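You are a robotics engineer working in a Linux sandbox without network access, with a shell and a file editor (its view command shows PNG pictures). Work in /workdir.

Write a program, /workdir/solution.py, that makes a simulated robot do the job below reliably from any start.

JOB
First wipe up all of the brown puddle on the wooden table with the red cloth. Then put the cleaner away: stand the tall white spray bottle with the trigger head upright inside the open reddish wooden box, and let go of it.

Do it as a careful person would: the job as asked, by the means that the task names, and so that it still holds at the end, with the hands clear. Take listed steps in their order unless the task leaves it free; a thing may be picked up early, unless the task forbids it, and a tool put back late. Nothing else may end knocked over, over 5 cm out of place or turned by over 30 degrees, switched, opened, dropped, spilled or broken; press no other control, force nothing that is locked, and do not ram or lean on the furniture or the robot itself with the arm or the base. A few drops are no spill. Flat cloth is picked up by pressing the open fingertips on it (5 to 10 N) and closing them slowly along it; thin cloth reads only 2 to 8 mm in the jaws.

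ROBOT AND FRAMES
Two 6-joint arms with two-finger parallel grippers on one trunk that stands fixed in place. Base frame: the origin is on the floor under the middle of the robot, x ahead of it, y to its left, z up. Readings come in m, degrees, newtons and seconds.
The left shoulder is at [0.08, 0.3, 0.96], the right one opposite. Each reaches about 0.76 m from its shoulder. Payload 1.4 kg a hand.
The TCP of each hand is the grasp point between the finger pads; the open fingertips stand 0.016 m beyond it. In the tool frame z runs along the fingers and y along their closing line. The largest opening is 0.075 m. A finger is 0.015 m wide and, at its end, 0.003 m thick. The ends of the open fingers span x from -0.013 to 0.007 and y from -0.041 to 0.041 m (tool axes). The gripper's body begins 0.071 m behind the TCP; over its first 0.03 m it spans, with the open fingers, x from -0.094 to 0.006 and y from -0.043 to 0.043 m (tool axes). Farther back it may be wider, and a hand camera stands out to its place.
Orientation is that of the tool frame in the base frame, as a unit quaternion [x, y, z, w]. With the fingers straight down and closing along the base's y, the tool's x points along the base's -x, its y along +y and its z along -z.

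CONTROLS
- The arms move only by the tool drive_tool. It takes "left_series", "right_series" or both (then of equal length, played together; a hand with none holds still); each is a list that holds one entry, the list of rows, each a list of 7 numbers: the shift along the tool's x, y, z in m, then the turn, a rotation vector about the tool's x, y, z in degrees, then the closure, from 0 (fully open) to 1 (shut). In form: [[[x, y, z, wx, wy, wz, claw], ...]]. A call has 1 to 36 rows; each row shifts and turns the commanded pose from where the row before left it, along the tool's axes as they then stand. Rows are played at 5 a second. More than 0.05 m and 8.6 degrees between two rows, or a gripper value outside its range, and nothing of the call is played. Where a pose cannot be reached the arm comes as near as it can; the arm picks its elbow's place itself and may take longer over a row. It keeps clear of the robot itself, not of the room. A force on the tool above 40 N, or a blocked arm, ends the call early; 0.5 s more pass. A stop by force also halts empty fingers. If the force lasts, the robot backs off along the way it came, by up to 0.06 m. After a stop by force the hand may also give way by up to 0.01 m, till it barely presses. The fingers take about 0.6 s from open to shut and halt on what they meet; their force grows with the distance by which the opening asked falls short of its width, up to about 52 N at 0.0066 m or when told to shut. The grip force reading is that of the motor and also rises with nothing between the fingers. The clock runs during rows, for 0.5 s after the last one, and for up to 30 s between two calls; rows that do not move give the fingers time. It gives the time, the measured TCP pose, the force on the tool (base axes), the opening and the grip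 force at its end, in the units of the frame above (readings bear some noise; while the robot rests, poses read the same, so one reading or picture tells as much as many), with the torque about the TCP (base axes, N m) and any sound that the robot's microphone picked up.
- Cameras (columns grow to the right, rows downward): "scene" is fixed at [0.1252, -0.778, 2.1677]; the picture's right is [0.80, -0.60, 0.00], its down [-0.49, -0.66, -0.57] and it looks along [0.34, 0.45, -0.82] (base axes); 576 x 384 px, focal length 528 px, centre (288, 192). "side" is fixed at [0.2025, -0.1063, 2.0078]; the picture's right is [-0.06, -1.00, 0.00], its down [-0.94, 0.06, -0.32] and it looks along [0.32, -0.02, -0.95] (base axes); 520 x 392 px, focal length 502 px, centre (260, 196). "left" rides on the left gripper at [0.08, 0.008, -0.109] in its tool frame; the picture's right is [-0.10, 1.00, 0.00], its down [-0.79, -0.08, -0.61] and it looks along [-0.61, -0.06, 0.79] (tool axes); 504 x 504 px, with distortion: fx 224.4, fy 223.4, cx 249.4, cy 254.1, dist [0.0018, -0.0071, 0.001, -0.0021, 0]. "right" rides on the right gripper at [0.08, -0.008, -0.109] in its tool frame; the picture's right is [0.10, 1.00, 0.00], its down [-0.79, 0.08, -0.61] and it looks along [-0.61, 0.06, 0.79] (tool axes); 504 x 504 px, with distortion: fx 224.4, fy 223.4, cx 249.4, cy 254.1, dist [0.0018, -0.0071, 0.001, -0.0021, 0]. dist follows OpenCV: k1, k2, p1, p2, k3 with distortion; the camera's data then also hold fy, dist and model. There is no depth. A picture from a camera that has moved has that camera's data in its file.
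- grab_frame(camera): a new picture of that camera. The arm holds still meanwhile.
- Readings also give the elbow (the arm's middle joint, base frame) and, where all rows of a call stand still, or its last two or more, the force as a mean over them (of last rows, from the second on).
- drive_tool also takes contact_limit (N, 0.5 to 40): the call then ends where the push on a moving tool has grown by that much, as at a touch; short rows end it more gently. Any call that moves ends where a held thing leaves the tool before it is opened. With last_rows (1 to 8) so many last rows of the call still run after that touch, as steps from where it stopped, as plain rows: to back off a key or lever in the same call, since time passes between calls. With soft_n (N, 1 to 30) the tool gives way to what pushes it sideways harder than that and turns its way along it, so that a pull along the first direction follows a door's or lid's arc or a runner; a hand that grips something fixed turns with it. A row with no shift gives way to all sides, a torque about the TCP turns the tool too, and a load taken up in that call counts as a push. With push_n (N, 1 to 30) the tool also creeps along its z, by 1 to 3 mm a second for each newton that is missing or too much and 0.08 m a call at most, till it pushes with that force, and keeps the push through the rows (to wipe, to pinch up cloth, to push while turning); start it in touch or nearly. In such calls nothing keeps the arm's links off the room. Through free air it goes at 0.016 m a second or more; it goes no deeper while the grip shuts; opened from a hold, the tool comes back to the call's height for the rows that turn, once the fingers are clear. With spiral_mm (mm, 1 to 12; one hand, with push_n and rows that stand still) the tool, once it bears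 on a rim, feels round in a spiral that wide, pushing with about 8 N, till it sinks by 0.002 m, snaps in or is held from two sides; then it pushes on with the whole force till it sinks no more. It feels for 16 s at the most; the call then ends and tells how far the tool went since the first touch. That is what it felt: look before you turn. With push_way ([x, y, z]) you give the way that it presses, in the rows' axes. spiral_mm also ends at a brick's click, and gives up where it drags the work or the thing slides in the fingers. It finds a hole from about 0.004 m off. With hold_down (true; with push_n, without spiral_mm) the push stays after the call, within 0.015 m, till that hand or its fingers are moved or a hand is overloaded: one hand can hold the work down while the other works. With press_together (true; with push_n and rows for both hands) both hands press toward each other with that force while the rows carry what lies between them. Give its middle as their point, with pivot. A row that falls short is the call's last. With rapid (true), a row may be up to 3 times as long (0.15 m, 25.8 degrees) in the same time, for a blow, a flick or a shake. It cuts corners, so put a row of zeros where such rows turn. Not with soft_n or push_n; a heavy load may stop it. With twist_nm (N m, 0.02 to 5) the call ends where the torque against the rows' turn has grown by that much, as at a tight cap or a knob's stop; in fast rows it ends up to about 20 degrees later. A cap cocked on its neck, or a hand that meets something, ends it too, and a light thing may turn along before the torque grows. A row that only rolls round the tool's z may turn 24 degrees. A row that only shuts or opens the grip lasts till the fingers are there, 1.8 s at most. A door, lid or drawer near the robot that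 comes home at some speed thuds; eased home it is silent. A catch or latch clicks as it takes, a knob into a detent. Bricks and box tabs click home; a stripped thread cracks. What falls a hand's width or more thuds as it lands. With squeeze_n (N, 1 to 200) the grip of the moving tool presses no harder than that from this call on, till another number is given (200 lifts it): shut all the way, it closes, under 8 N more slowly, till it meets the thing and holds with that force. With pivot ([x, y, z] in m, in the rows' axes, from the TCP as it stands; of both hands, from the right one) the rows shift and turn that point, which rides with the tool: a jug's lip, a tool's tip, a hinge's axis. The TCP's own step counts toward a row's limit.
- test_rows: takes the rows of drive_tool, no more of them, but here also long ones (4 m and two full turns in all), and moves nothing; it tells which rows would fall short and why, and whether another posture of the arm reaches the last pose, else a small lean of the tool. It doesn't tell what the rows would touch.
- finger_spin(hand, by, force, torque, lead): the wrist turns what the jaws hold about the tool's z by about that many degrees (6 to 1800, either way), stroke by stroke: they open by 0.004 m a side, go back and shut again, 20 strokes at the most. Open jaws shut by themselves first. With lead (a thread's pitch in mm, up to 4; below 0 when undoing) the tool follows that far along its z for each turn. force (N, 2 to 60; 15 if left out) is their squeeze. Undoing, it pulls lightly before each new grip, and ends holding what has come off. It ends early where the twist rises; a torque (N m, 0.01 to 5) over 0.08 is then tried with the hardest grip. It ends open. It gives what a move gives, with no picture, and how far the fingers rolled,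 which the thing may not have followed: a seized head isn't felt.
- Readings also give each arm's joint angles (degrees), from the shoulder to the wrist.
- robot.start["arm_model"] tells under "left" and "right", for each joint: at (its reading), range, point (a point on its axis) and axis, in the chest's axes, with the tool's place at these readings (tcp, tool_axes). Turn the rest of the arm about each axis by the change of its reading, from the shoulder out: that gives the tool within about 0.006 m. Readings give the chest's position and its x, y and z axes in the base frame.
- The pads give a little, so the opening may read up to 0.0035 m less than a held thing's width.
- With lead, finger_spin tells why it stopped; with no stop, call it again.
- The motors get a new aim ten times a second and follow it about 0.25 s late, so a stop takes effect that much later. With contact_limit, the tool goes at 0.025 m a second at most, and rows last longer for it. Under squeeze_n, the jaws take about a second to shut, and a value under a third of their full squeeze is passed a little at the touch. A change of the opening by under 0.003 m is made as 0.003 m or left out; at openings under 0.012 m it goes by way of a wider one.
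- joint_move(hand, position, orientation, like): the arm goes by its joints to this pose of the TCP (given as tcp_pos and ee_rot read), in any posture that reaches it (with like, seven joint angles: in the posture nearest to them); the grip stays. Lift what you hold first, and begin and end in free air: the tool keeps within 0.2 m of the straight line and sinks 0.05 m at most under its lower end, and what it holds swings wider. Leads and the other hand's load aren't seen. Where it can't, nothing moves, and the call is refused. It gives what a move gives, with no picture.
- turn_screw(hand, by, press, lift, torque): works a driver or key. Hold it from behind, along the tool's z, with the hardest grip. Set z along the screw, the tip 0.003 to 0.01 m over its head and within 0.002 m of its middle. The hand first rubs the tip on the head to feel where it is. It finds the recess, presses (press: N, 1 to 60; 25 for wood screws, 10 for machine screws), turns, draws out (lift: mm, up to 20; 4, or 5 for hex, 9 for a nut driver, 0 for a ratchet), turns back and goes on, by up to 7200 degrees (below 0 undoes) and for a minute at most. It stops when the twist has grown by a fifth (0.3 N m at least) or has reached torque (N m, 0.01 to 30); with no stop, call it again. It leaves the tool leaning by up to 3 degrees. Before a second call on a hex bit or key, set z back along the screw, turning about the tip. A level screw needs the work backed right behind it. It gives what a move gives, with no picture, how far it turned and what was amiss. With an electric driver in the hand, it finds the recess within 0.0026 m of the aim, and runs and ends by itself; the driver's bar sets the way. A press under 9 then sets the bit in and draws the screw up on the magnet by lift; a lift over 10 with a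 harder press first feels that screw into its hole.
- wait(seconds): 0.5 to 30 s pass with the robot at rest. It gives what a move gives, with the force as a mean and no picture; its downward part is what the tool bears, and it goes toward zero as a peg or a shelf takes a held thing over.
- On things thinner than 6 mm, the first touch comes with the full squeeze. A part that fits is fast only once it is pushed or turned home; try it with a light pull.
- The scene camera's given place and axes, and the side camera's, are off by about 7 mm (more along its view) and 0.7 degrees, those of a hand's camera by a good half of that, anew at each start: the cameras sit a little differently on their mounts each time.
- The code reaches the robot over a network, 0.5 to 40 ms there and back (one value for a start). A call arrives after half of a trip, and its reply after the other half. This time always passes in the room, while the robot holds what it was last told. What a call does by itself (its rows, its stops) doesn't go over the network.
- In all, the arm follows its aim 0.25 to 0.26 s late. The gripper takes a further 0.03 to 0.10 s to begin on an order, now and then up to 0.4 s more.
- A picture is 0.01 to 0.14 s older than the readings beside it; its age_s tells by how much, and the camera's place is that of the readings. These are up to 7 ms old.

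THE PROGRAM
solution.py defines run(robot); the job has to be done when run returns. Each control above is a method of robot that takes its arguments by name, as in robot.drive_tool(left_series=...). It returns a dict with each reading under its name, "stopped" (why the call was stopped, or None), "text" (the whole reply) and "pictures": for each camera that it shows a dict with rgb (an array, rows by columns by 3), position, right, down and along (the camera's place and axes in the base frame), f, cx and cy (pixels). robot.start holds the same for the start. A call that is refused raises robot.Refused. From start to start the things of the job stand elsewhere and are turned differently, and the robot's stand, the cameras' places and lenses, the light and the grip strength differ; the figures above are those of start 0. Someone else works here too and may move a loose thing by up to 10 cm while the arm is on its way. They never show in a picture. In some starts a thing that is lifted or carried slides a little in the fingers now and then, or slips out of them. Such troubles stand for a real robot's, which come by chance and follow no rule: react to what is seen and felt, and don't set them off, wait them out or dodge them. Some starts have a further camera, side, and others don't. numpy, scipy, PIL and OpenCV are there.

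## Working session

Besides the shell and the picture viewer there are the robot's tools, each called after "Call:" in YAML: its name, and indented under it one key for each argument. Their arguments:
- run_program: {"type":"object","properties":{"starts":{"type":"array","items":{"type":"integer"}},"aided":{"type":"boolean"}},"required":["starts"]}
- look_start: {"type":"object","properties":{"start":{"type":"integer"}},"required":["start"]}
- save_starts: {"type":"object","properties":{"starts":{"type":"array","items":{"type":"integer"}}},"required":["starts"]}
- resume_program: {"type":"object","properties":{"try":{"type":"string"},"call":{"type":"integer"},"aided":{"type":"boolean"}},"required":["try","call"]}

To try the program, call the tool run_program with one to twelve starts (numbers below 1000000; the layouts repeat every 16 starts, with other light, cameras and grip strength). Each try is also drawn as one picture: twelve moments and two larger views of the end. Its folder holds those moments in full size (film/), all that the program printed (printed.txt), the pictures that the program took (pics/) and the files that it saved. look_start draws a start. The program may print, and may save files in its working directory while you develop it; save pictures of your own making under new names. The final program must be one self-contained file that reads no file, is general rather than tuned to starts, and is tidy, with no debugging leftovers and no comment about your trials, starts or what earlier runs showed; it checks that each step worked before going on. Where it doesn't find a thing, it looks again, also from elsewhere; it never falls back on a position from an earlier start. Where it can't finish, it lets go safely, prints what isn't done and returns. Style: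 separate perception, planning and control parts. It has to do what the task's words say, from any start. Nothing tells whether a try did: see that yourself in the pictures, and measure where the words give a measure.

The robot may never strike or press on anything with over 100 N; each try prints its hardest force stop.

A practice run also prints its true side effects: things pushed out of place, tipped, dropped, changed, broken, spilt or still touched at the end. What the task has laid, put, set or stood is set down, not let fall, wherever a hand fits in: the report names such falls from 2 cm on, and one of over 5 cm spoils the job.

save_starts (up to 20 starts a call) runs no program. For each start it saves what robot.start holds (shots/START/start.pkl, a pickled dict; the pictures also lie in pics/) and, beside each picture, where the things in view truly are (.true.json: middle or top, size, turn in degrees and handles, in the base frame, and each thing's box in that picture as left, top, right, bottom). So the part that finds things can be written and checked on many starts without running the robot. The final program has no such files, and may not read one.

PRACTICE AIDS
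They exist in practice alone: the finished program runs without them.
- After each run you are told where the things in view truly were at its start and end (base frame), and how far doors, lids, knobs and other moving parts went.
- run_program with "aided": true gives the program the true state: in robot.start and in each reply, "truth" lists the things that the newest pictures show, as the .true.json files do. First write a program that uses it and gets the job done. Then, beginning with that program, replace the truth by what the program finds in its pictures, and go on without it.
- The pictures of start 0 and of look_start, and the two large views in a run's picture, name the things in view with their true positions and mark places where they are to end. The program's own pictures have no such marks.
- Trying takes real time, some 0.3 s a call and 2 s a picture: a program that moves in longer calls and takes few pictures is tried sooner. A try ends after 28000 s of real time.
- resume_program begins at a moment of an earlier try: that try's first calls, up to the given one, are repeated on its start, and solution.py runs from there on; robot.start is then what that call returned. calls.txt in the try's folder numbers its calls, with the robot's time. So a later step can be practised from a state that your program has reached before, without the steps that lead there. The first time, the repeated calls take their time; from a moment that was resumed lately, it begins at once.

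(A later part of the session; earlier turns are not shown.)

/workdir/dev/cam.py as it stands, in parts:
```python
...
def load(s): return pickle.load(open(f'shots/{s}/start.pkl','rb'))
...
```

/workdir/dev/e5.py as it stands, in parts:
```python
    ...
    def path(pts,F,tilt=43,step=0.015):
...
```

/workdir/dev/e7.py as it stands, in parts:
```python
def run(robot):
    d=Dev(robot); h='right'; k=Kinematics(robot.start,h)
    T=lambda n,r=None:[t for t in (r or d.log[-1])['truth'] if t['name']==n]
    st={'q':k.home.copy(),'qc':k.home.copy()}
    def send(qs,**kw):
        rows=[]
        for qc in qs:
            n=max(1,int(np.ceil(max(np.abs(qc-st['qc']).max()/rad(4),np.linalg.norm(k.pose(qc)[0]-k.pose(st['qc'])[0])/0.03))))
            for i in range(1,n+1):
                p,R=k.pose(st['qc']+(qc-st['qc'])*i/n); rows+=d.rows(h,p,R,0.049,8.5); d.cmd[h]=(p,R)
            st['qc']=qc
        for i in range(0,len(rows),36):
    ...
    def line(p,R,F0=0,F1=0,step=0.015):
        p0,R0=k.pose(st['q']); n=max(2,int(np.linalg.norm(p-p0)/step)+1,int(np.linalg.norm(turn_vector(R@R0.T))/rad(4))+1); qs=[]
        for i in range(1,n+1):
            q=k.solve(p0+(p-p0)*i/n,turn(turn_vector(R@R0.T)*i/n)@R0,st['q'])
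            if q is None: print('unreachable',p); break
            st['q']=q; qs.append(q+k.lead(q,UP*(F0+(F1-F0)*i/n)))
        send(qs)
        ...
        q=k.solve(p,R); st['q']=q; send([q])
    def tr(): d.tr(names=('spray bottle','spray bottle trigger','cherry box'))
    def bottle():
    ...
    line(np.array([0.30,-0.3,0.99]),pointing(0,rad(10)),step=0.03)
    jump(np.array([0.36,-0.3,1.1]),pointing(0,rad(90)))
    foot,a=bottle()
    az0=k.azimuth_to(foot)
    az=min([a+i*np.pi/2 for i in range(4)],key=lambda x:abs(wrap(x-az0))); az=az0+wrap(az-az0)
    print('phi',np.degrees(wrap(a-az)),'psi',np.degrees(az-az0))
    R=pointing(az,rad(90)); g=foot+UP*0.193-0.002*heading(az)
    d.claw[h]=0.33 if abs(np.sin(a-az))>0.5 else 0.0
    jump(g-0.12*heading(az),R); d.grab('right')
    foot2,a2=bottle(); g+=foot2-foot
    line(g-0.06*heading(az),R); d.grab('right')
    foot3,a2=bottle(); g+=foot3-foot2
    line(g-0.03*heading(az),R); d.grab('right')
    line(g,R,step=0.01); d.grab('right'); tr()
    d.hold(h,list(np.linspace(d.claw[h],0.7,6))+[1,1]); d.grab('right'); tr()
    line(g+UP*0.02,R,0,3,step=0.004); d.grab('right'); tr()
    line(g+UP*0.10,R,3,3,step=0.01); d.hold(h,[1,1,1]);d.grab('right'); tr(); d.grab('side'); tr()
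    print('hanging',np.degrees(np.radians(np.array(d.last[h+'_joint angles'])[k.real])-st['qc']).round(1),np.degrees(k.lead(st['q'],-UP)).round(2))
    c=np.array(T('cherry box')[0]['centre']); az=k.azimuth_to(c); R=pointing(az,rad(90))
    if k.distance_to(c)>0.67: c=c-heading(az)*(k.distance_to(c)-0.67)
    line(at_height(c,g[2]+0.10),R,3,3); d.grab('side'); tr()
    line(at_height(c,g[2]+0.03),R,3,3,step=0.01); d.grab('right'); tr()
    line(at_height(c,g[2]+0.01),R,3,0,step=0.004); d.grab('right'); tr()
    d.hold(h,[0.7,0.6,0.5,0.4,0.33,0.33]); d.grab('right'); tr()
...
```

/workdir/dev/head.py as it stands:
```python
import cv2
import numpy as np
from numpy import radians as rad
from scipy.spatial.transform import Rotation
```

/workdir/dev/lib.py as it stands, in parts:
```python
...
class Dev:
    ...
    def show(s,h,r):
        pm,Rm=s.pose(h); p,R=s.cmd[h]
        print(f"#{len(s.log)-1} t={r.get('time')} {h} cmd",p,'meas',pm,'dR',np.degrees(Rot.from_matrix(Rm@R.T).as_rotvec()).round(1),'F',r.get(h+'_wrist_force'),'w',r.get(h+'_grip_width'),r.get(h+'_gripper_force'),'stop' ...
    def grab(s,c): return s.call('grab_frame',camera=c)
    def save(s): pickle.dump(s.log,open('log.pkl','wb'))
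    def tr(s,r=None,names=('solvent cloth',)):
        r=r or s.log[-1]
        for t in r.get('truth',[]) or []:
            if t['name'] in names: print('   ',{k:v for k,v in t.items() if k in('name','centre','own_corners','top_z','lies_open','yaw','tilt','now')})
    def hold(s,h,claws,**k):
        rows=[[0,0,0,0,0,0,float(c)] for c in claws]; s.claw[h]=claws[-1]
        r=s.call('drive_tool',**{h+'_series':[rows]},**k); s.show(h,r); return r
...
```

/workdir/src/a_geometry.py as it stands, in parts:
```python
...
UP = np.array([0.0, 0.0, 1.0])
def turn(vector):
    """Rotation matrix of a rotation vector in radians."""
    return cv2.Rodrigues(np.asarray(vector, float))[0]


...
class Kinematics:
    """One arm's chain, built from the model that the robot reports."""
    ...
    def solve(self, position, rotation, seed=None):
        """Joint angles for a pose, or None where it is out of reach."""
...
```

```bash
cd /workdir; for R in $(ls -d runs/* | tail -4); do echo $R; grep -v -E "cherry|trigger.*'now': -?0.0" $R/printed.txt | cut -c1-200 | uniq; done
```

```text
runs/008_start10
#1 t=2.6 right cmd [ 0.3  -0.3   0.99] meas [ 0.3035 -0.2991  0.9902] dR [0.1 0.  0. ] F [2.9, 0.2, 0.7] w 0.0749 0.1 stop None []
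#2 t=7.1 right cmd [ 0.36 -0.3   1.1 ] meas [ 0.3601 -0.2999  1.1005] dR [0.1 0.4 0.2] F [0.4, -1.8, 3.1] w 0.0749 0.0 stop None []
    {'name': 'spray bottle', 'centre': [0.535, -0.099, 1.015], 'yaw': 169.0, 'tilt': 0}
phi 0.0 psi -34.149926678736705
#4 t=11.0 right cmd [ 0.4118 -0.0751  1.073 ] meas [ 0.4115 -0.0768  1.0705] dR [-0.4  0.7 -0. ] F [-1.6, -3.0, 0.0] w 0.0749 0.1 stop None []
    {'name': 'spray bottle', 'centre': [0.535, -0.099, 1.015], 'yaw': 169.0, 'tilt': 0}
#7 t=12.5 right cmd [ 0.4707 -0.0865  1.073 ] meas [ 0.4677 -0.0886  1.0727] dR [ 0.1  0.2 -0.1] F [-3.0, -1.6, -1.0] w 0.0749 0.0 stop None []
    {'name': 'spray bottle', 'centre': [0.535, -0.099, 1.015], 'yaw': 169.0, 'tilt': 0}
#10 t=13.7 right cmd [ 0.5002 -0.0924  1.0729] meas [ 0.4969 -0.0918  1.073 ] dR [ 0.2 -0.  -0.1] F [-3.9, -3.4, -0.3] w 0.0749 0.0 stop None []
#12 t=14.8 right cmd [ 0.5296 -0.0981  1.0729] meas [ 0.5257 -0.0989  1.0753] dR [ 0.2 -0.  -0.1] F [-4.4, -3.3, -0.9] w 0.0749 0.1 stop None []
    {'name': 'spray bottle', 'centre': [0.535, -0.099, 1.015], 'yaw': 169.0, 'tilt': 0}
#14 t=18.4 right cmd [ 0.5296 -0.0981  1.0729] meas [ 0.5266 -0.099   1.0737] dR [ 0.2 -0.  -0.2] F [-2.5, -0.6, 0.4] w 0.0295 51.4 stop None []
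    {'name': 'spray bottle', 'centre': [0.536, -0.099, 1.015], 'yaw': 169.0, 'tilt': 0}
#16 t=20.3 right cmd [ 0.5305 -0.0972  1.1186] meas [ 0.5291 -0.0963  1.0765] dR [-4.   6.1  0.4] F [0.5, 2.2, -4.6] w 0.0295 51.7 stop None []
    {'name': 'spray bottle', 'centre': [0.537, -0.097, 1.016], 'yaw': 169.0, 'tilt': 2}
#18 t=22.4 right cmd [ 0.5283 -0.099   1.199 ] meas [ 0.5325 -0.0936  1.1232] dR [-7.5 10.8  0.9] F [0.9, 2.0, -11.2] w 0.0292 51.3 stop None []
#19 t=23.5 right cmd [ 0.5283 -0.099   1.199 ] meas [ 0.5325 -0.0935  1.1232] dR [-7.5 10.8  0.9] F [1.5, 1.2, -10.6] w 0.0292 51.6 stop None []
    {'name': 'spray bottle', 'centre': [0.536, -0.098, 1.061], 'yaw': 170.0, 'tilt': 8}
hanging [-0.   3.8  2.6  7.3 -0.8  0.9] [ 0.    0.34  0.31  1.06  0.   -0.  ]
#22 t=29.3 right cmd [ 0.7188 -0.3975  1.2152] meas [ 0.721  -0.3959  1.1119] dR [ 2.5 15.7 -0.1] F [-12.6, 3.7, -11.8] w 0.0292 50.4 stop None []
    {'name': 'spray bottle', 'centre': [0.722, -0.387, 1.043], 'yaw': 177.0, 'tilt': 16}
#24 t=31.2 right cmd [ 0.7216 -0.3979  1.1454] meas [ 0.7249 -0.3965  1.0967] dR [ 1.2  7.3 -0. ] F [9.3, -1.5, -0.8] w 0.0292 50.0 stop None []
    {'name': 'spray bottle', 'centre': [0.733, -0.39, 1.03], 'yaw': 177.0, 'tilt': 11}
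#26 t=33.0 right cmd [ 0.7227 -0.3981  1.083 ] meas [ 0.7254 -0.398   1.0935] dR [-0.2 -1.8 -0.1] F [5.2, -0.1, 2.4] w 0.0292 50.6 stop None []
    {'name': 'spray bottle', 'centre': [0.733, -0.39, 1.03], 'yaw': 178.0, 'tilt': 11}
#28 t=35.3 right cmd [ 0.7227 -0.3981  1.083 ] meas [ 0.7249 -0.3959  1.0884] dR [-0.1 -0.8  0.5] F [2.3, -0.1, 1.3] w 0.0504 0.2 stop None []
    {'name': 'spray bottle', 'centre': [0.709, -0.378, 1.025], 'yaw': 177.0, 'tilt': 0}
#30 t=38.4 right cmd [ 0.6238 -0.3835  1.083 ] meas [ 0.6265 -0.3801  1.0767] dR [0.2 1.  0.4] F [5.5, -1.1, -1.0] w 0.0504 0.1 stop None []
    {'name': 'spray bottle', 'centre': [0.709, -0.377, 1.025], 'yaw': 177.0, 'tilt': 0}
runs/008_start15
#1 t=2.7 right cmd [ 0.3  -0.3   0.99] meas [ 0.3015 -0.3011  0.9893] dR [-0.1  0.1  0.1] F [4.9, -1.5, 2.3] w 0.0749 0.1 stop None []
#2 t=7.2 right cmd [ 0.36 -0.3   1.1 ] meas [ 0.3592 -0.3006  1.1006] dR [0.  0.3 0. ] F [-0.8, 0.1, 1.4] w 0.0749 0.0 stop None []
    {'name': 'spray bottle', 'centre': [0.623, -0.262, 1.015], 'yaw': 76.0, 'tilt': 0}
phi -90.0 psi -18.199703129008753
#4 t=10.3 right cmd [ 0.5055 -0.2291  1.073 ] meas [ 0.5029 -0.2311  1.0696] dR [0.  0.8 0.1] F [-5.0, -3.0, -1.1] w 0.05 0.2 stop None []
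    {'name': 'spray bottle', 'centre': [0.623, -0.262, 1.015], 'yaw': 76.0, 'tilt': 0}
#7 t=11.8 right cmd [ 0.5637 -0.2436  1.073 ] meas [ 0.5608 -0.2437  1.0746] dR [ 0.2 -0.2 -0. ] F [-5.9, -1.2, -2.6] w 0.05 0.0 stop None []
    {'name': 'spray bottle', 'centre': [0.623, -0.262, 1.015], 'yaw': 76.0, 'tilt': 0}
#10 t=13.0 right cmd [ 0.5928 -0.251   1.0729] meas [ 0.5903 -0.2517  1.0743] dR [ 0.2 -0.4 -0. ] F [-5.8, -0.8, -1.2] w 0.05 0.1 stop None []
#12 t=14.3 right cmd [ 0.6219 -0.2582  1.0729] meas [ 0.6194 -0.2587  1.0756] dR [ 0.2 -0.4 -0.2] F [-7.9, -1.2, -1.0] w 0.05 0.0 stop None []
    {'name': 'spray bottle', 'centre': [0.623, -0.262, 1.015], 'yaw': 76.0, 'tilt': 0}
#14 t=16.8 right cmd [ 0.6219 -0.2582  1.0729] meas [ 0.6196 -0.2595  1.0751] dR [ 0.7 -0.4 -0.6] F [-4.8, -1.2, -0.1] w 0.0308 51.4 stop None []
    {'name': 'spray bottle', 'centre': [0.624, -0.262, 1.015], 'yaw': 76.0, 'tilt': 0}
#16 t=18.5 right cmd [ 0.6228 -0.2579  1.1272] meas [ 0.6215 -0.2585  1.0786] dR [-0.7  7.1 -0.1] F [-2.5, -0.8, -7.3] w 0.0308 51.1 stop None []
    {'name': 'spray bottle', 'centre': [0.624, -0.262, 1.016], 'yaw': 77.0, 'tilt': 2}
#18 t=20.6 right cmd [ 0.6197 -0.2586  1.2076] meas [ 0.6244 -0.2582  1.1116] dR [-2.3 14.6  0. ] F [1.4, 0.7, -12.9] w 0.0308 51.0 stop None []
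#19 t=22.2 right cmd [ 0.6197 -0.2586  1.2076] meas [ 0.6174 -0.2575  1.076 ] dR [-2.9 21.3  0.4] F [-1.3, 0.9, -1.9] w 0.0308 51.0 stop stopped in row 3 (right hand): the arm was blocked; the command
    {'name': 'spray bottle', 'centre': [0.605, -0.262, 1.018], 'yaw': 78.0, 'tilt': 17}
hanging [-0.1  5.2  4.2 12.8 -0.6  1.5] [ 0.    0.39  0.34  1.28 -0.   -0.  ]
#22 t=26.3 right cmd [ 0.6756 -0.5089  1.2145] meas [ 0.6839 -0.4661  1.0608] dR [ 4.6 21.7  6.5] F [0.0, 5.1, -3.8] w 0.0308 50.9 stop None []
   TEXT ['stops so far: 1']
    {'name': 'spray bottle', 'centre': [0.661, -0.453, 1.006], 'yaw': 72.0, 'tilt': 34}
#24 t=28.3 right cmd [ 0.6782 -0.5097  1.1446] meas [ 0.6763 -0.4956  1.0543] dR [ 0.2 11.9  2.9] F [8.7, -0.1, 0.8] w 0.0304 49.7 stop None []
   TEXT ['stops so far: 1']
    {'name': 'spray bottle', 'centre': [0.652, -0.485, 1.002], 'yaw': 65.0, 'tilt': 39}
#26 t=30.0 right cmd [ 0.679 -0.51   1.083] meas [ 0.6679 -0.5051  1.0396] dR [-1.6  5.5  1.2] F [6.2, -0.5, 7.4] w 0.0301 48.0 stop None []
   TEXT ['heard: thud', 'stops so far: 1']
    {'name': 'spray bottle', 'centre': [0.64, -0.493, 0.994], 'yaw': 65.0, 'tilt': 46}
#28 t=31.4 right cmd [ 0.679 -0.51   1.083] meas [ 0.6614 -0.5106  1.0253] dR [-3.1  9.   1. ] F [-1.0, -0.1, 0.4] w 0.0371 0.2 stop stopped in row 4 (right hand): the force on the tool passed its lim
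    {'name': 'spray bottle', 'centre': [0.688, -0.519, 0.907], 'yaw': 69.0, 'tilt': 91}
#30 t=34.3 right cmd [ 0.5843 -0.4779  1.083 ] meas [ 0.5684 -0.4798  1.0322] dR [-2.7  9.9  0.8] F [4.3, -1.0, -1.5] w 0.05 0.1 stop None []
   TEXT ['stops so far: 2, the hardest at 40 N']
    {'name': 'spray bottle', 'centre': [0.688, -0.52, 0.907], 'yaw': 69.0, 'tilt': 91}
runs/008_start4
#1 t=2.6 right cmd [ 0.3  -0.3   0.99] meas [ 0.3034 -0.3009  0.9891] dR [ 0.2 -0.2  0. ] F [2.0, -0.7, 1.0] w 0.075 0.1 stop None []
#2 t=7.1 right cmd [ 0.36 -0.3   1.1 ] meas [ 0.3602 -0.3     1.0999] dR [0.  0.5 0. ] F [1.2, -0.8, 3.4] w 0.075 0.0 stop None []
    {'name': 'spray bottle', 'centre': [0.645, -0.165, 1.015], 'yaw': 74.0, 'tilt': 0}
phi -90.00000000000006 psi -29.28594382767511
#4 t=11.1 right cmd [ 0.5286 -0.128   1.073 ] meas [ 0.5262 -0.1295  1.0696] dR [0.  0.1 0.1] F [-1.2, -2.7, 1.5] w 0.0499 0.1 stop None []
    {'name': 'spray bottle', 'centre': [0.645, -0.165, 1.015], 'yaw': 74.0, 'tilt': 0}
#7 t=12.7 right cmd [ 0.5864 -0.1445  1.073 ] meas [ 0.5838 -0.145   1.076 ] dR [ 0.3 -0.6 -0. ] F [-5.4, -1.7, -1.8] w 0.0499 0.0 stop None []
    {'name': 'spray bottle', 'centre': [0.645, -0.165, 1.015], 'yaw': 74.0, 'tilt': 0}
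#10 t=13.8 right cmd [ 0.6152 -0.153   1.0729] meas [ 0.6115 -0.153   1.0751] dR [ 0.1 -0.3  0.1] F [-6.3, -2.3, -0.7] w 0.0499 0.1 stop None []
#12 t=15.2 right cmd [ 0.644  -0.1612  1.073 ] meas [ 0.6402 -0.1619  1.0768] dR [-0.1 -0.4 -0.1] F [-5.7, -1.3, -1.4] w 0.0499 0.2 stop None []
    {'name': 'spray bottle', 'centre': [0.645, -0.165, 1.015], 'yaw': 74.0, 'tilt': 0}
#14 t=17.8 right cmd [ 0.644  -0.1612  1.073 ] meas [ 0.6412 -0.1642  1.0771] dR [ 0.  -0.3 -0.5] F [-1.8, -0.5, 1.5] w 0.0308 58.0 stop None []
    {'name': 'spray bottle', 'centre': [0.646, -0.165, 1.015], 'yaw': 74.0, 'tilt': 0}
#16 t=19.5 right cmd [ 0.6443 -0.161   1.1252] meas [ 0.6429 -0.1622  1.0801] dR [-2.7  6.7 -0.1] F [-6.5, -3.8, -6.9] w 0.0308 58.1 stop None []
    {'name': 'spray bottle', 'centre': [0.646, -0.164, 1.016], 'yaw': 75.0, 'tilt': 2}
#18 t=21.7 right cmd [ 0.6416 -0.1622  1.2053] meas [ 0.6443 -0.1605  1.1275] dR [-4.7 11.8  0.3] F [-4.6, -2.6, -11.1] w 0.0308 58.0 stop None []
#19 t=22.8 right cmd [ 0.6416 -0.1622  1.2053] meas [ 0.6444 -0.1604  1.1275] dR [-4.7 11.8  0.3] F [-4.0, -2.0, -10.5] w 0.0308 57.8 stop None []
    {'name': 'spray bottle', 'centre': [0.642, -0.164, 1.062], 'yaw': 75.0, 'tilt': 8}
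hanging [-0.   2.7  3.1  7.2 -0.3  0.5] [ 0.    0.41  0.32  1.16 -0.    0.  ]
#22 t=28.4 right cmd [ 0.6775 -0.5307  1.2149] meas [ 0.6838 -0.5057  1.1275] dR [ 8.2 12.9  3.5] F [-12.7, 7.0, -10.4] w 0.0299 52.7 stop None []
    {'name': 'spray bottle', 'centre': [0.668, -0.488, 1.066], 'yaw': 74.0, 'tilt': 34}
#24 t=30.4 right cmd [ 0.6801 -0.5317  1.1451] meas [ 0.6865 -0.5149  1.0812] dR [5.3 9.2 2.6] F [6.3, 0.1, -1.9] w 0.0299 52.9 stop None []
    {'name': 'spray bottle', 'centre': [0.663, -0.496, 1.027], 'yaw': 72.0, 'tilt': 48}
#26 t=32.2 right cmd [ 0.681 -0.532  1.083] meas [ 0.6828 -0.5137  1.0585] dR [3.  4.5 2.3] F [-1.6, 4.1, 1.7] w 0.0299 53.2 stop None []
    {'name': 'spray bottle', 'centre': [0.658, -0.495, 1.007], 'yaw': 70.0, 'tilt': 50}
#28 t=33.9 right cmd [ 0.681 -0.532  1.083] meas [ 0.681  -0.5305  1.0754] dR [0.5 0.9 0.3] F [0.0, 0.3, -0.7] w 0.0497 0.1 stop None []
    {'name': 'spray bottle', 'centre': [0.567, -0.385, 0.934], 'yaw': 49.0, 'tilt': 78}
#30 t=36.9 right cmd [ 0.5873 -0.497   1.083 ] meas [ 0.5895 -0.4968  1.0778] dR [0.4 0.8 0.2] F [7.5, -1.2, -0.4] w 0.0497 0.0 stop None []
    {'name': 'spray bottle', 'centre': [0.567, -0.385, 0.934], 'yaw': 49.0, 'tilt': 78}
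runs/008_start7
#1 t=2.6 right cmd [ 0.3  -0.3   0.99] meas [ 0.3037 -0.3013  0.9896] dR [ 0.   0.  -0.1] F [-0.4, -1.0, -0.7] w 0.075 0.1 stop None []
#2 t=7.1 right cmd [ 0.36 -0.3   1.1 ] meas [ 0.36   -0.3001  1.099 ] dR [0.1 0.4 0.2] F [1.3, 0.6, 2.7] w 0.075 0.0 stop None []
    {'name': 'spray bottle', 'centre': [0.626, -0.153, 1.015], 'yaw': 7.0, 'tilt': 0}
phi -179.99999999999994 psi -7.502330166693169
#4 t=10.2 right cmd [ 0.5084 -0.1675  1.073 ] meas [ 0.5052 -0.1701  1.0684] dR [ 0.1  0.7 -0.2] F [-4.3, -2.1, -0.1] w 0.075 0.0 stop None []
    {'name': 'spray bottle', 'centre': [0.626, -0.153, 1.015], 'yaw': 7.0, 'tilt': 0}
#7 t=11.8 right cmd [ 0.5679 -0.1601  1.073 ] meas [ 0.5645 -0.1596  1.0752] dR [ 0.3 -0.4  0.2] F [-5.7, -1.0, -1.5] w 0.075 0.0 stop None []
    {'name': 'spray bottle', 'centre': [0.626, -0.153, 1.015], 'yaw': 7.0, 'tilt': 0}
#10 t=12.9 right cmd [ 0.5977 -0.1565  1.0728] meas [ 0.5944 -0.1564  1.0762] dR [ 0.2 -0.5  0.1] F [-7.4, -0.9, -0.1] w 0.075 0.0 stop None []
#12 t=14.2 right cmd [ 0.6275 -0.1529  1.0729] meas [ 0.6237 -0.1518  1.0775] dR [ 0.3 -0.7  0.2] F [-7.7, -2.1, -0.8] w 0.075 0.0 stop None []
    {'name': 'spray bottle', 'centre': [0.628, -0.153, 1.016], 'yaw': 7.0, 'tilt': 1}
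#14 t=16.6 right cmd [ 0.6275 -0.1529  1.0729] meas [ 0.6241 -0.1526  1.0774] dR [ 0.4 -0.9 -0. ] F [-5.0, -0.9, 1.0] w 0.032 53.7 stop None []
    {'name': 'spray bottle', 'centre': [0.628, -0.153, 1.016], 'yaw': 9.0, 'tilt': 1}
#16 t=18.3 right cmd [ 0.6282 -0.1526  1.1307] meas [ 0.6259 -0.1521  1.0823] dR [-2.1  7.  -0. ] F [2.4, 0.9, -5.6] w 0.032 54.2 stop None []
    {'name': 'spray bottle', 'centre': [0.628, -0.153, 1.017], 'yaw': 9.0, 'tilt': 4}
#18 t=20.9 right cmd [ 0.6253 -0.1535  1.2111] meas [ 0.6218 -0.1527  1.0814] dR [-6.  19.8  0.5] F [-3.1, -1.3, -2.2] w 0.0322 53.7 stop stopped in row 8 (right hand): the arm was blocked; the comman
   TEXT ['stops so far: 1', 'stopped in row 8 (right hand): the arm was blocked; the commanded pose is now the measured one']
#19 t=22.1 right cmd [ 0.6253 -0.1535  1.2111] meas [ 0.6218 -0.1527  1.0813] dR [-5.9 19.8  0.5] F [-1.9, -0.4, -1.7] w 0.032 53.9 stop None []
    {'name': 'spray bottle', 'centre': [0.611, -0.158, 1.023], 'yaw': 9.0, 'tilt': 17}
hanging [ 0.   4.4  4.6 11.6 -0.4  0.2] [ 0.    0.41  0.35  1.36 -0.   -0.  ]
#22 t=26.2 right cmd [ 0.722  -0.3723  1.2152] meas [ 0.7212 -0.3382  1.0808] dR [-0.5 19.   5.3] F [-14.8, 4.2, -4.7] w 0.032 53.9 stop None []
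   TEXT ['stops so far: 1']
    {'name': 'spray bottle', 'centre': [0.709, -0.334, 1.023], 'yaw': 1.0, 'tilt': 19}
#24 t=28.2 right cmd [ 0.7248 -0.3727  1.1454] meas [ 0.7181 -0.3405  1.08  ] dR [-1.9  7.8  5.4] F [4.5, 3.4, 5.9] w 0.032 53.8 stop None []
   TEXT ['stops so far: 1']
    {'name': 'spray bottle', 'centre': [0.71, -0.336, 1.023], 'yaw': 1.0, 'tilt': 19}
#26 t=30.4 right cmd [ 0.7259 -0.3728  1.083 ] meas [ 0.7148 -0.3373  1.0821] dR [-0.9 -2.4  6.6] F [-3.1, 0.6, 0.6] w 0.032 53.8 stop stopped in row 6 (right hand): the arm was blocked; the commanded
   TEXT ['stops so far: 2', 'stopped in row 6 (right hand): the arm was blocked; the commanded pose is now the measured one']
    {'name': 'spray bottle', 'centre': [0.709, -0.335, 1.023], 'yaw': 1.0, 'tilt': 18}
#28 t=32.3 right cmd [ 0.7259 -0.3728  1.083 ] meas [ 0.7146 -0.3398  1.0823] dR [-1.8 -2.4  6.2] F [-1.6, 0.1, 0.1] w 0.0503 0.1 stop None []
    {'name': 'spray bottle', 'centre': [0.694, -0.335, 1.021], 'yaw': 3.0, 'tilt': 12}
#30 t=35.5 right cmd [ 0.6265 -0.3619  1.083 ] meas [ 0.6176 -0.3399  1.0682] dR [-1.7 -0.9  5.8] F [8.0, 0.0, 0.1] w 0.0504 0.0 stop None []
   TEXT ['stops so far: 2']
    {'name': 'spray bottle', 'centre': [0.664, -0.333, 1.015], 'yaw': 3.0, 'tilt': 0}
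```

```bash
cd /workdir; python3 - <<'E'
s=open('dev/lib.py').read()
s=s.replace("        print(f\"#","        s.p(f\"#").replace("if t['name'] in names: print(","if t['name'] in names: s.p(")
s+='''    def p(s,*a):
        with open('dbg.txt','a') as f: print(*a,file=f)
'''
s=s.replace("'meas',pm,","'meas',pm,'lag',round(np.linalg.norm(p-pm),3),").replace(",list(r.get('pictures',{})))",")")
open('dev/lib.py','w').write(s)
s=open('dev/e7.py').read()
i=s.index("    line(g+UP*0.02,R,0,3")
s=s[:i].replace("d.grab('right')","None").replace("print(","d.p(").replace("('spray bottle','spray bottle trigger','cherry box')","('spray bottle',)")
s=s.replace("            if x: d.p('   TEXT',x)","            if r['stopped']: d.save(); raise SystemError('stop')")
s=s.replace("def run(robot):","def run(robot):\n    try: run2(robot)\n    except SystemError: pass\ndef run2(robot):")
open('dev/e7base.py','w').write(s)
open('dev/e8.py','w').write(s+'''    F=0
    for F1 in [2,4,4.5,5,5.5,6,6.5,7,7.5,8,8.5,9]:
        line(g,R,F,F1); F=F1
        r=d.hold(h,[1]*6); 
        if r['stopped']: break
    d.grab('side'); tr(); d.save()
''')
E
cat dev/head.py dev/lib.py src/a_geometry.py dev/e8.py > solution.py
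```

```text
(no output)
```

Call:
run_program:
  starts: [15,7,4]
  aided: true

```text
start 15: the program ran to its end; ended at 41 s after 29 calls; force stops 0; side effects: spray cleaner is still touched; picture: runs/009_start15/film.png
truly, at the start (base frame, m): solvent cloth middle [0.683, 0.058, 0.881], its own corners [[0.573, 0.129, 0.881], [0.574, -0.01, 0.881], [0.79, -0.008, 0.881], [0.789, 0.13, 0.881]], 100% lying open; spray bottle middle [0.623, -0.262, 1.015], turned 76.0 degrees; cherry box middle [0.679, -0.51, 0.915], turned -101.0 degrees; spray bottle trigger middle [0.615, -0.298, 1.105], turned to -0.0 degrees (shut 0.0, open 20.0)
truly, at the end (base frame, m): solvent cloth middle [0.683, 0.058, 0.881], its own corners [[0.573, 0.129, 0.881], [0.574, -0.01, 0.881], [0.79, -0.008, 0.881], [0.789, 0.13, 0.881]], 100% lying open; spray bottle middle [0.624, -0.262, 1.015], turned 76.0 degrees; cherry box middle [0.679, -0.51, 0.915], turned -101.0 degrees; spray bottle trigger middle [0.616, -0.298, 1.105], turned to -0.0 degrees (shut 0.0, open 20.0); inflator hose middle [0.879, 0.069, 0.885]
truly, parts that move: spray bottle trigger turns from 0 (shut) to 20 (open) degrees: -0 at the start, -0 to -0 on the way, -0 at the end

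start 7: the program ran to its end; ended at 34 s after 23 calls; force stops 0; side effects: spray cleaner is still touched; picture: runs/009_start7/film.png
truly, at the start (base frame, m): solvent cloth middle [0.683, 0.058, 0.881], its own corners [[0.573, 0.129, 0.881], [0.574, -0.01, 0.881], [0.79, -0.008, 0.881], [0.789, 0.13, 0.881]], 100% lying open; spray bottle middle [0.626, -0.153, 1.015], turned 7.0 degrees; cherry box middle [0.728, -0.373, 0.915], turned 106.0 degrees; spray bottle trigger middle [0.589, -0.158, 1.105], turned to -0.0 degrees (shut 0.0, open 20.0)
truly, at the end (base frame, m): solvent cloth middle [0.683, 0.058, 0.881], its own corners [[0.573, 0.129, 0.881], [0.574, -0.01, 0.881], [0.79, -0.008, 0.881], [0.789, 0.13, 0.881]], 100% lying open; spray bottle middle [0.629, -0.153, 1.016], turned 9.0 degrees; cherry box middle [0.728, -0.373, 0.915], turned 106.0 degrees; spray bottle trigger middle [0.595, -0.158, 1.107], turned to -0.0 degrees (shut 0.0, open 20.0); inflator hose middle [0.879, 0.069, 0.885]
truly, parts that move: spray bottle trigger turns from 0 (shut) to 20 (open) degrees: -0 at the start, -0 to -0 on the way, -0 at the end

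start 4: the program ran to its end; ended at 42 s after 29 calls; force stops 0; side effects: spray cleaner is still touched; picture: runs/009_start4/film.png
truly, at the start (base frame, m): solvent cloth middle [0.683, 0.008, 0.881], its own corners [[0.573, 0.079, 0.881], [0.574, -0.06, 0.881], [0.79, -0.058, 0.881], [0.789, 0.08, 0.881]], 100% lying open; spray bottle middle [0.645, -0.165, 1.015], turned 74.0 degrees; cherry box middle [0.681, -0.532, 0.915], turned -54.0 degrees; spray bottle trigger middle [0.635, -0.201, 1.105], turned to -0.0 degrees (shut 0.0, open 20.0)
truly, at the end (base frame, m): solvent cloth middle [0.683, 0.008, 0.881], its own corners [[0.573, 0.079, 0.881], [0.574, -0.06, 0.881], [0.79, -0.058, 0.881], [0.789, 0.08, 0.881]], 100% lying open; spray bottle middle [0.647, -0.164, 1.015], turned 75.0 degrees; cherry box middle [0.681, -0.532, 0.915], turned -54.0 degrees; spray bottle trigger middle [0.637, -0.199, 1.105], turned to -0.0 degrees (shut 0.0, open 20.0); inflator hose middle [0.879, 0.019, 0.885]; inflator battery middle [1.02, -0.008, 0.925], turned -180.0 degrees
truly, parts that move: spray bottle trigger turns from 0 (shut) to 20 (open) degrees: -0 at the start, -0 to -0 on the way, -0 at the end
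```

```bash
cd /workdir; for R in $(ls -d runs/* | tail -3); do echo $R; grep '^#' $R/dbg.txt | tail -n 9 | cut -c1-200 | uniq; done
```

```text
runs/009_start15
#20 t=29.9 right cmd [ 0.6227 -0.258   1.1355] meas [ 0.6196 -0.2597  1.0778] lag 0.058 dR [-1.5 10.  -0.3] F [-4.1, -0.2, -5.6] w 0.0308 51.7 stop None
#21 t=30.8 right cmd [ 0.6223 -0.2581  1.1412] meas [ 0.6199 -0.2598  1.0783] lag 0.063 dR [-1.8 10.9 -0.3] F [-1.7, 0.4, -6.2] w 0.0308 51.0 stop None
#22 t=32.5 right cmd [ 0.6223 -0.2581  1.1412] meas [ 0.6198 -0.259   1.0781] lag 0.063 dR [-1.8 10.9 -0.3] F [-2.8, -0.4, -4.3] w 0.0308 51.3 stop None
#23 t=33.4 right cmd [ 0.6218 -0.2582  1.1469] meas [ 0.6199 -0.2591  1.0784] lag 0.069 dR [-2.1 11.9 -0.2] F [-3.7, -0.6, -5.5] w 0.0308 51.5 stop None
#24 t=35.1 right cmd [ 0.6218 -0.2582  1.1469] meas [ 0.6199 -0.2591  1.0784] lag 0.069 dR [-2.  11.9 -0.3] F [-3.1, -1.0, -6.1] w 0.0308 51.5 stop None
#25 t=36.0 right cmd [ 0.6213 -0.2583  1.1526] meas [ 0.6199 -0.259   1.0787] lag 0.074 dR [-2.3 12.9 -0.2] F [-3.8, -1.2, -5.8] w 0.0308 51.2 stop None
#26 t=37.7 right cmd [ 0.6213 -0.2583  1.1526] meas [ 0.62   -0.2589  1.0786] lag 0.074 dR [-2.3 12.8 -0.2] F [-3.4, -1.6, -6.1] w 0.0308 51.2 stop None
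#27 t=38.6 right cmd [ 0.6206 -0.2584  1.1583] meas [ 0.6201 -0.2593  1.079 ] lag 0.079 dR [-2.5 13.7 -0.2] F [-2.9, 0.2, -6.9] w 0.0308 51.1 stop None
#28 t=40.8 right cmd [ 0.6206 -0.2584  1.1583] meas [ 0.6202 -0.2596  1.0754] lag 0.083 dR [-2.2 14.2 -0.4] F [-0.3, -0.9, -0.5] w 0.0308 51.5 stop stopped in row 6 (right hand): the arm was blocked; 
runs/009_start4
#20 t=30.9 right cmd [ 0.644  -0.1612  1.1319] meas [ 0.6417 -0.1627  1.0791] lag 0.053 dR [-3.9  9.  -0.4] F [-3.4, -1.2, -4.2] w 0.0306 58.4 stop None
#21 t=31.9 right cmd [ 0.6437 -0.1613  1.1373] meas [ 0.6417 -0.1621  1.0793] lag 0.058 dR [-4.2  9.7 -0.2] F [-3.4, -1.3, -6.7] w 0.0306 58.0 stop None
#22 t=33.6 right cmd [ 0.6437 -0.1613  1.1373] meas [ 0.6418 -0.1624  1.0792] lag 0.058 dR [-4.2  9.8 -0.3] F [-0.4, -0.7, -5.6] w 0.0306 57.8 stop None
#23 t=34.5 right cmd [ 0.6432 -0.1615  1.1427] meas [ 0.6418 -0.1626  1.0794] lag 0.063 dR [-4.5 10.5 -0.3] F [-1.4, -0.3, -4.9] w 0.0306 58.3 stop None
#24 t=36.3 right cmd [ 0.6432 -0.1615  1.1427] meas [ 0.6418 -0.1626  1.0794] lag 0.063 dR [-4.5 10.5 -0.3] F [-1.2, -0.9, -6.0] w 0.0306 58.0 stop None
#25 t=37.2 right cmd [ 0.6427 -0.1617  1.148 ] meas [ 0.6417 -0.1622  1.0798] lag 0.068 dR [-4.9 11.4 -0.3] F [-3.3, -2.9, -8.2] w 0.0306 58.1 stop None
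#26 t=38.9 right cmd [ 0.6427 -0.1617  1.148 ] meas [ 0.6419 -0.1625  1.0798] lag 0.068 dR [-4.9 11.4 -0.2] F [-0.6, -1.0, -6.4] w 0.0306 58.3 stop None
#27 t=39.9 right cmd [ 0.6422 -0.162   1.1534] meas [ 0.6425 -0.1624  1.0801] lag 0.073 dR [-5.2 12.2  0. ] F [-2.0, -1.0, -6.2] w 0.0306 58.4 stop None
#28 t=42.1 right cmd [ 0.6422 -0.162   1.1534] meas [ 0.6423 -0.1623  1.0767] lag 0.077 dR [-5.2 12.7 -0.1] F [-0.8, -0.6, -1.3] w 0.0306 58.3 stop stopped in row 6 (right hand): the arm was blocked; 
runs/009_start7
#15 t=22.5 right cmd [ 0.6284 -0.1526  1.1293] meas [ 0.6248 -0.153   1.0805] lag 0.049 dR [-2.5  8.  -0.1] F [-4.9, -1.6, -4.6] w 0.032 52.1 stop None
#16 t=24.2 right cmd [ 0.6284 -0.1526  1.1293] meas [ 0.6248 -0.1529  1.0804] lag 0.049 dR [-2.5  8.  -0. ] F [-4.5, -0.3, -4.6] w 0.032 52.7 stop None
#17 t=25.1 right cmd [ 0.628  -0.1527  1.1356] meas [ 0.6248 -0.1527  1.0807] lag 0.055 dR [-2.8  9.  -0. ] F [-6.0, -1.0, -4.9] w 0.032 52.3 stop None
#18 t=26.8 right cmd [ 0.628  -0.1527  1.1356] meas [ 0.6249 -0.1527  1.0808] lag 0.055 dR [-2.8  9.  -0. ] F [-4.7, -0.9, -4.6] w 0.032 52.7 stop None
#19 t=27.8 right cmd [ 0.6276 -0.1528  1.1419] meas [ 0.6252 -0.1532  1.0809] lag 0.061 dR [-3.   9.9 -0.1] F [-4.1, -1.4, -5.2] w 0.032 52.9 stop None
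#20 t=29.5 right cmd [ 0.6276 -0.1528  1.1419] meas [ 0.6253 -0.1532  1.0809] lag 0.061 dR [-3.1  9.9 -0. ] F [-5.0, -1.4, -5.1] w 0.032 52.3 stop None
#21 t=30.4 right cmd [ 0.6271 -0.153   1.1482] meas [ 0.6254 -0.1531  1.081 ] lag 0.067 dR [-3.4 10.9 -0. ] F [-9.0, -2.3, -6.4] w 0.032 52.3 stop None
#22 t=32.1 right cmd [ 0.6271 -0.153   1.1482] meas [ 0.6253 -0.1527  1.0812] lag 0.067 dR [-3.4 10.9 -0. ] F [-5.7, -2.5, -6.3] w 0.032 52.5 stop None
#23 t=33.5 right cmd [ 0.6265 -0.1532  1.1545] meas [ 0.6251 -0.1519  1.0784] lag 0.076 dR [-3.8 12.3  0.2] F [-1.5, -0.3, -0.4] w 0.032 52.7 stop stopped in row 2 (right hand): the arm was blocked; t
```

```bash
cd /workdir; cat > dev/defl.py <<'E'
import sys,pickle,re
exec(open('dev/head.py').read()); exec(open('src/a_geometry.py').read())
np.set_printoptions(precision=1,suppress=True,linewidth=200)
for run in sys.argv[2:]:
    L=pickle.load(open(run+'/log.pkl','rb')); k=Kinematics(L[0],'right'); k.low[2]=rad(14)
    import os
    f=run+'/dbg.txt' if os.path.exists(run+'/dbg.txt') else run+'/printed.txt'
    out=[]
    for l in open(f):
        m=re.match(r'#(\d+) t=\S+ right cmd \[(.*?)\] meas .*dR \[(.*?)\]',l)
        if not m: continue
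        r=L[int(m[1])]; p=np.array(m[2].split(),float); dR=np.array(m[3].split(),float)
        Rm=Rotation.from_quat(r['right_ee_rot']).as_matrix(); Rc=turn(-rad(dR))@Rm
        q=rad(np.array(r['right_joint angles'])[k.real]); qc=k.solve(p,Rc,q)
        out.append(f"{m[1]} lag {np.linalg.norm(p-r['right_tcp_pos']):.3f} ang {np.linalg.norm(dR):.1f} {None if qc is None else np.degrees(q-qc)} {(r['stopped'] or '')[:20]} T {r['right_ft_torque']} {r.get('right_mean force')}")
    print(run); print('\n'.join(out[-int(sys.argv[1]):]))
E
python3 dev/defl.py 4 runs/009_start*; python3 dev/defl.py 8 runs/008_start{4,10,15}
```

```text
runs/009_start15
25 lag 0.074 ang 13.1 [0.  2.1 2.6 8.5 0.2 0.4]  T [0.02, -0.07, 0.01] None
26 lag 0.074 ang 13.0 [0.  2.1 2.6 8.5 0.3 0.4]  T [0.06, -0.09, 0.03] [-3.9, -1.12, -6.46]
27 lag 0.079 ang 13.9 [0.  2.3 2.7 9.1 0.2 0.3]  T [0.03, -0.18, 0.0] None
28 lag 0.083 ang 14.4 [-0.1  2.4  2.8  9.5  0.4  0.8] stopped in row 6 (ri T [0.06, 0.16, 0.08] [-2.87, -0.57, -6.33]
runs/009_start4
25 lag 0.068 ang 12.4 [0.1 2.1 2.4 7.9 0.2 0. ]  T [0.11, -0.1, -0.04] None
26 lag 0.068 ang 12.4 [-0.   2.1  2.4  7.9  0.3  0. ]  T [0.0, 0.13, 0.0] [-1.16, -0.33, -5.58]
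27 lag 0.073 ang 13.3 [-0.   2.3  2.5  8.6 -0.   0.1]  T [0.05, -0.05, 0.0] None
28 lag 0.077 ang 13.7 [-0.   2.5  2.6  8.9  0.1  0.4] stopped in row 6 (ri T [0.05, -0.02, -0.01] [-1.07, -0.42, -6.53]
runs/009_start7
20 lag 0.061 ang 10.4 [0.1 1.3 2.3 6.8 0.2 0.1]  T [0.04, -0.08, -0.01] [-4.52, -1.23, -5.46]
21 lag 0.067 ang 11.4 [ 0.1  1.6  2.4  7.4  0.2 -0. ]  T [0.06, -0.12, -0.01] None
22 lag 0.067 ang 11.4 [ 0.1  1.6  2.4  7.4  0.2 -0. ]  T [0.04, -0.11, 0.0] [-5.85, -1.94, -6.26]
23 lag 0.076 ang 12.9 [0.2 1.9 2.7 8.2 0.2 0.2] stopped in row 2 (ri T [0.04, -0.05, 0.04] None
runs/008_start4
16 lag 0.045 ang 7.2 [-0.   1.6  2.   3.9  0.1  0.3]  T [0.11, -0.17, 0.01] None
18 lag 0.078 ang 12.7 [-0.   2.8  3.1  7.1 -0.3  0.5]  T [0.09, -0.26, 0.0] None
19 lag 0.078 ang 12.7 [-0.   2.8  3.1  7.1 -0.3  0.5]  T [0.12, -0.19, -0.02] [-4.31, -2.17, -10.33]
22 lag 0.091 ang 15.7 [ 1.5  1.7  3.  10.1 -2.1  3.4]  T [0.32, 0.01, -0.18] None
24 lag 0.066 ang 10.9 [ 1.1  2.3  0.9  7.3 -1.4  1.8]  T [0.27, 0.27, -0.23] None
26 lag 0.031 ang 5.9 [ 1.1  0.2  0.2  4.7 -1.4  1.3]  T [0.12, -0.09, -0.2] None
28 lag 0.008 ang 1.1 [ 0.1  0.2  0.4  0.4 -0.2  0.2]  T [0.05, 0.06, -0.02] [0.5, 1.06, 0.33]
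30 lag 0.006 ang 0.9 [-0.   0.7 -0.5  0.7 -0.2  0.2]  T [0.04, 0.07, -0.02] None
runs/008_start10
16 lag 0.042 ang 7.3 [ 0.1  1.9  1.5  4.5 -0.4  0.9]  T [0.12, -0.06, -0.06] None
18 lag 0.076 ang 13.2 [-0.   3.8  2.6  7.4 -0.9  0.9]  T [0.17, -0.13, -0.04] None
19 lag 0.076 ang 13.2 [-0.   3.8  2.6  7.4 -0.9  0.9]  T [0.14, -0.1, -0.03] [0.34, 0.79, -10.94]
22 lag 0.103 ang 15.9 [0.2 2.8 4.  9.1 0.2 0.3]  T [0.02, -0.13, -0.06] None
24 lag 0.049 ang 7.4 [0.2 2.1 0.5 4.8 0.1 0.1]  T [0.05, 0.3, -0.02] None
26 lag 0.011 ang 1.8 [ 0.   0.3 -1.  -1.1  0.1  0. ]  T [0.05, 0.1, 0.01] None
28 lag 0.006 ang 0.9 [ 0.1  0.1 -0.7 -0.2 -0.3  0. ]  T [-0.01, -0.11, 0.06] [2.82, -0.03, 0.76]
30 lag 0.008 ang 1.1 [ 0.3  0.8 -0.5  0.7 -0.1  0. ]  T [0.03, 0.03, 0.04] None
runs/008_start15
16 lag 0.049 ang 7.1 [-0.1  1.9  2.   3.5  0.1  0.8]  T [0.13, -0.28, -0.03] None
18 lag 0.096 ang 14.8 [-0.2  4.1  3.2  7.9 -0.2  0.8]  T [0.09, -0.32, -0.06] None
19 lag 0.132 ang 21.5 [-0.1  5.2  4.1 12.9 -0.6  1.5] stopped in row 3 (ri T [0.15, -0.05, -0.01] [0.94, -0.05, -10.75]
22 lag 0.160 ang 23.1 [ 3.2  4.1  7.9 10.2 -3.  -2.2]  T [0.37, -0.2, -0.38] None
24 lag 0.091 ang 12.2 [ 0.8  2.1  6.5  2.8 -2.2 -3.5]  T [0.44, -0.03, -0.08] None
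26 lag 0.045 ang 5.9 [ 0.  -0.3  6.1 -1.1 -1.1 -3.2]  T [0.89, 0.9, -0.17] None
28 lag 0.060 ang 9.6 [-0.4 -0.3  6.8  0.9 -1.  -5.9] stopped in row 4 (ri T [-0.02, -0.02, -0.01] [5.48, 0.15, 7.37]
30 lag 0.053 ang 10.3 [-0.5  0.4  3.6  4.7 -0.9 -5.9]  T [0.01, 0.0, -0.05] None
```

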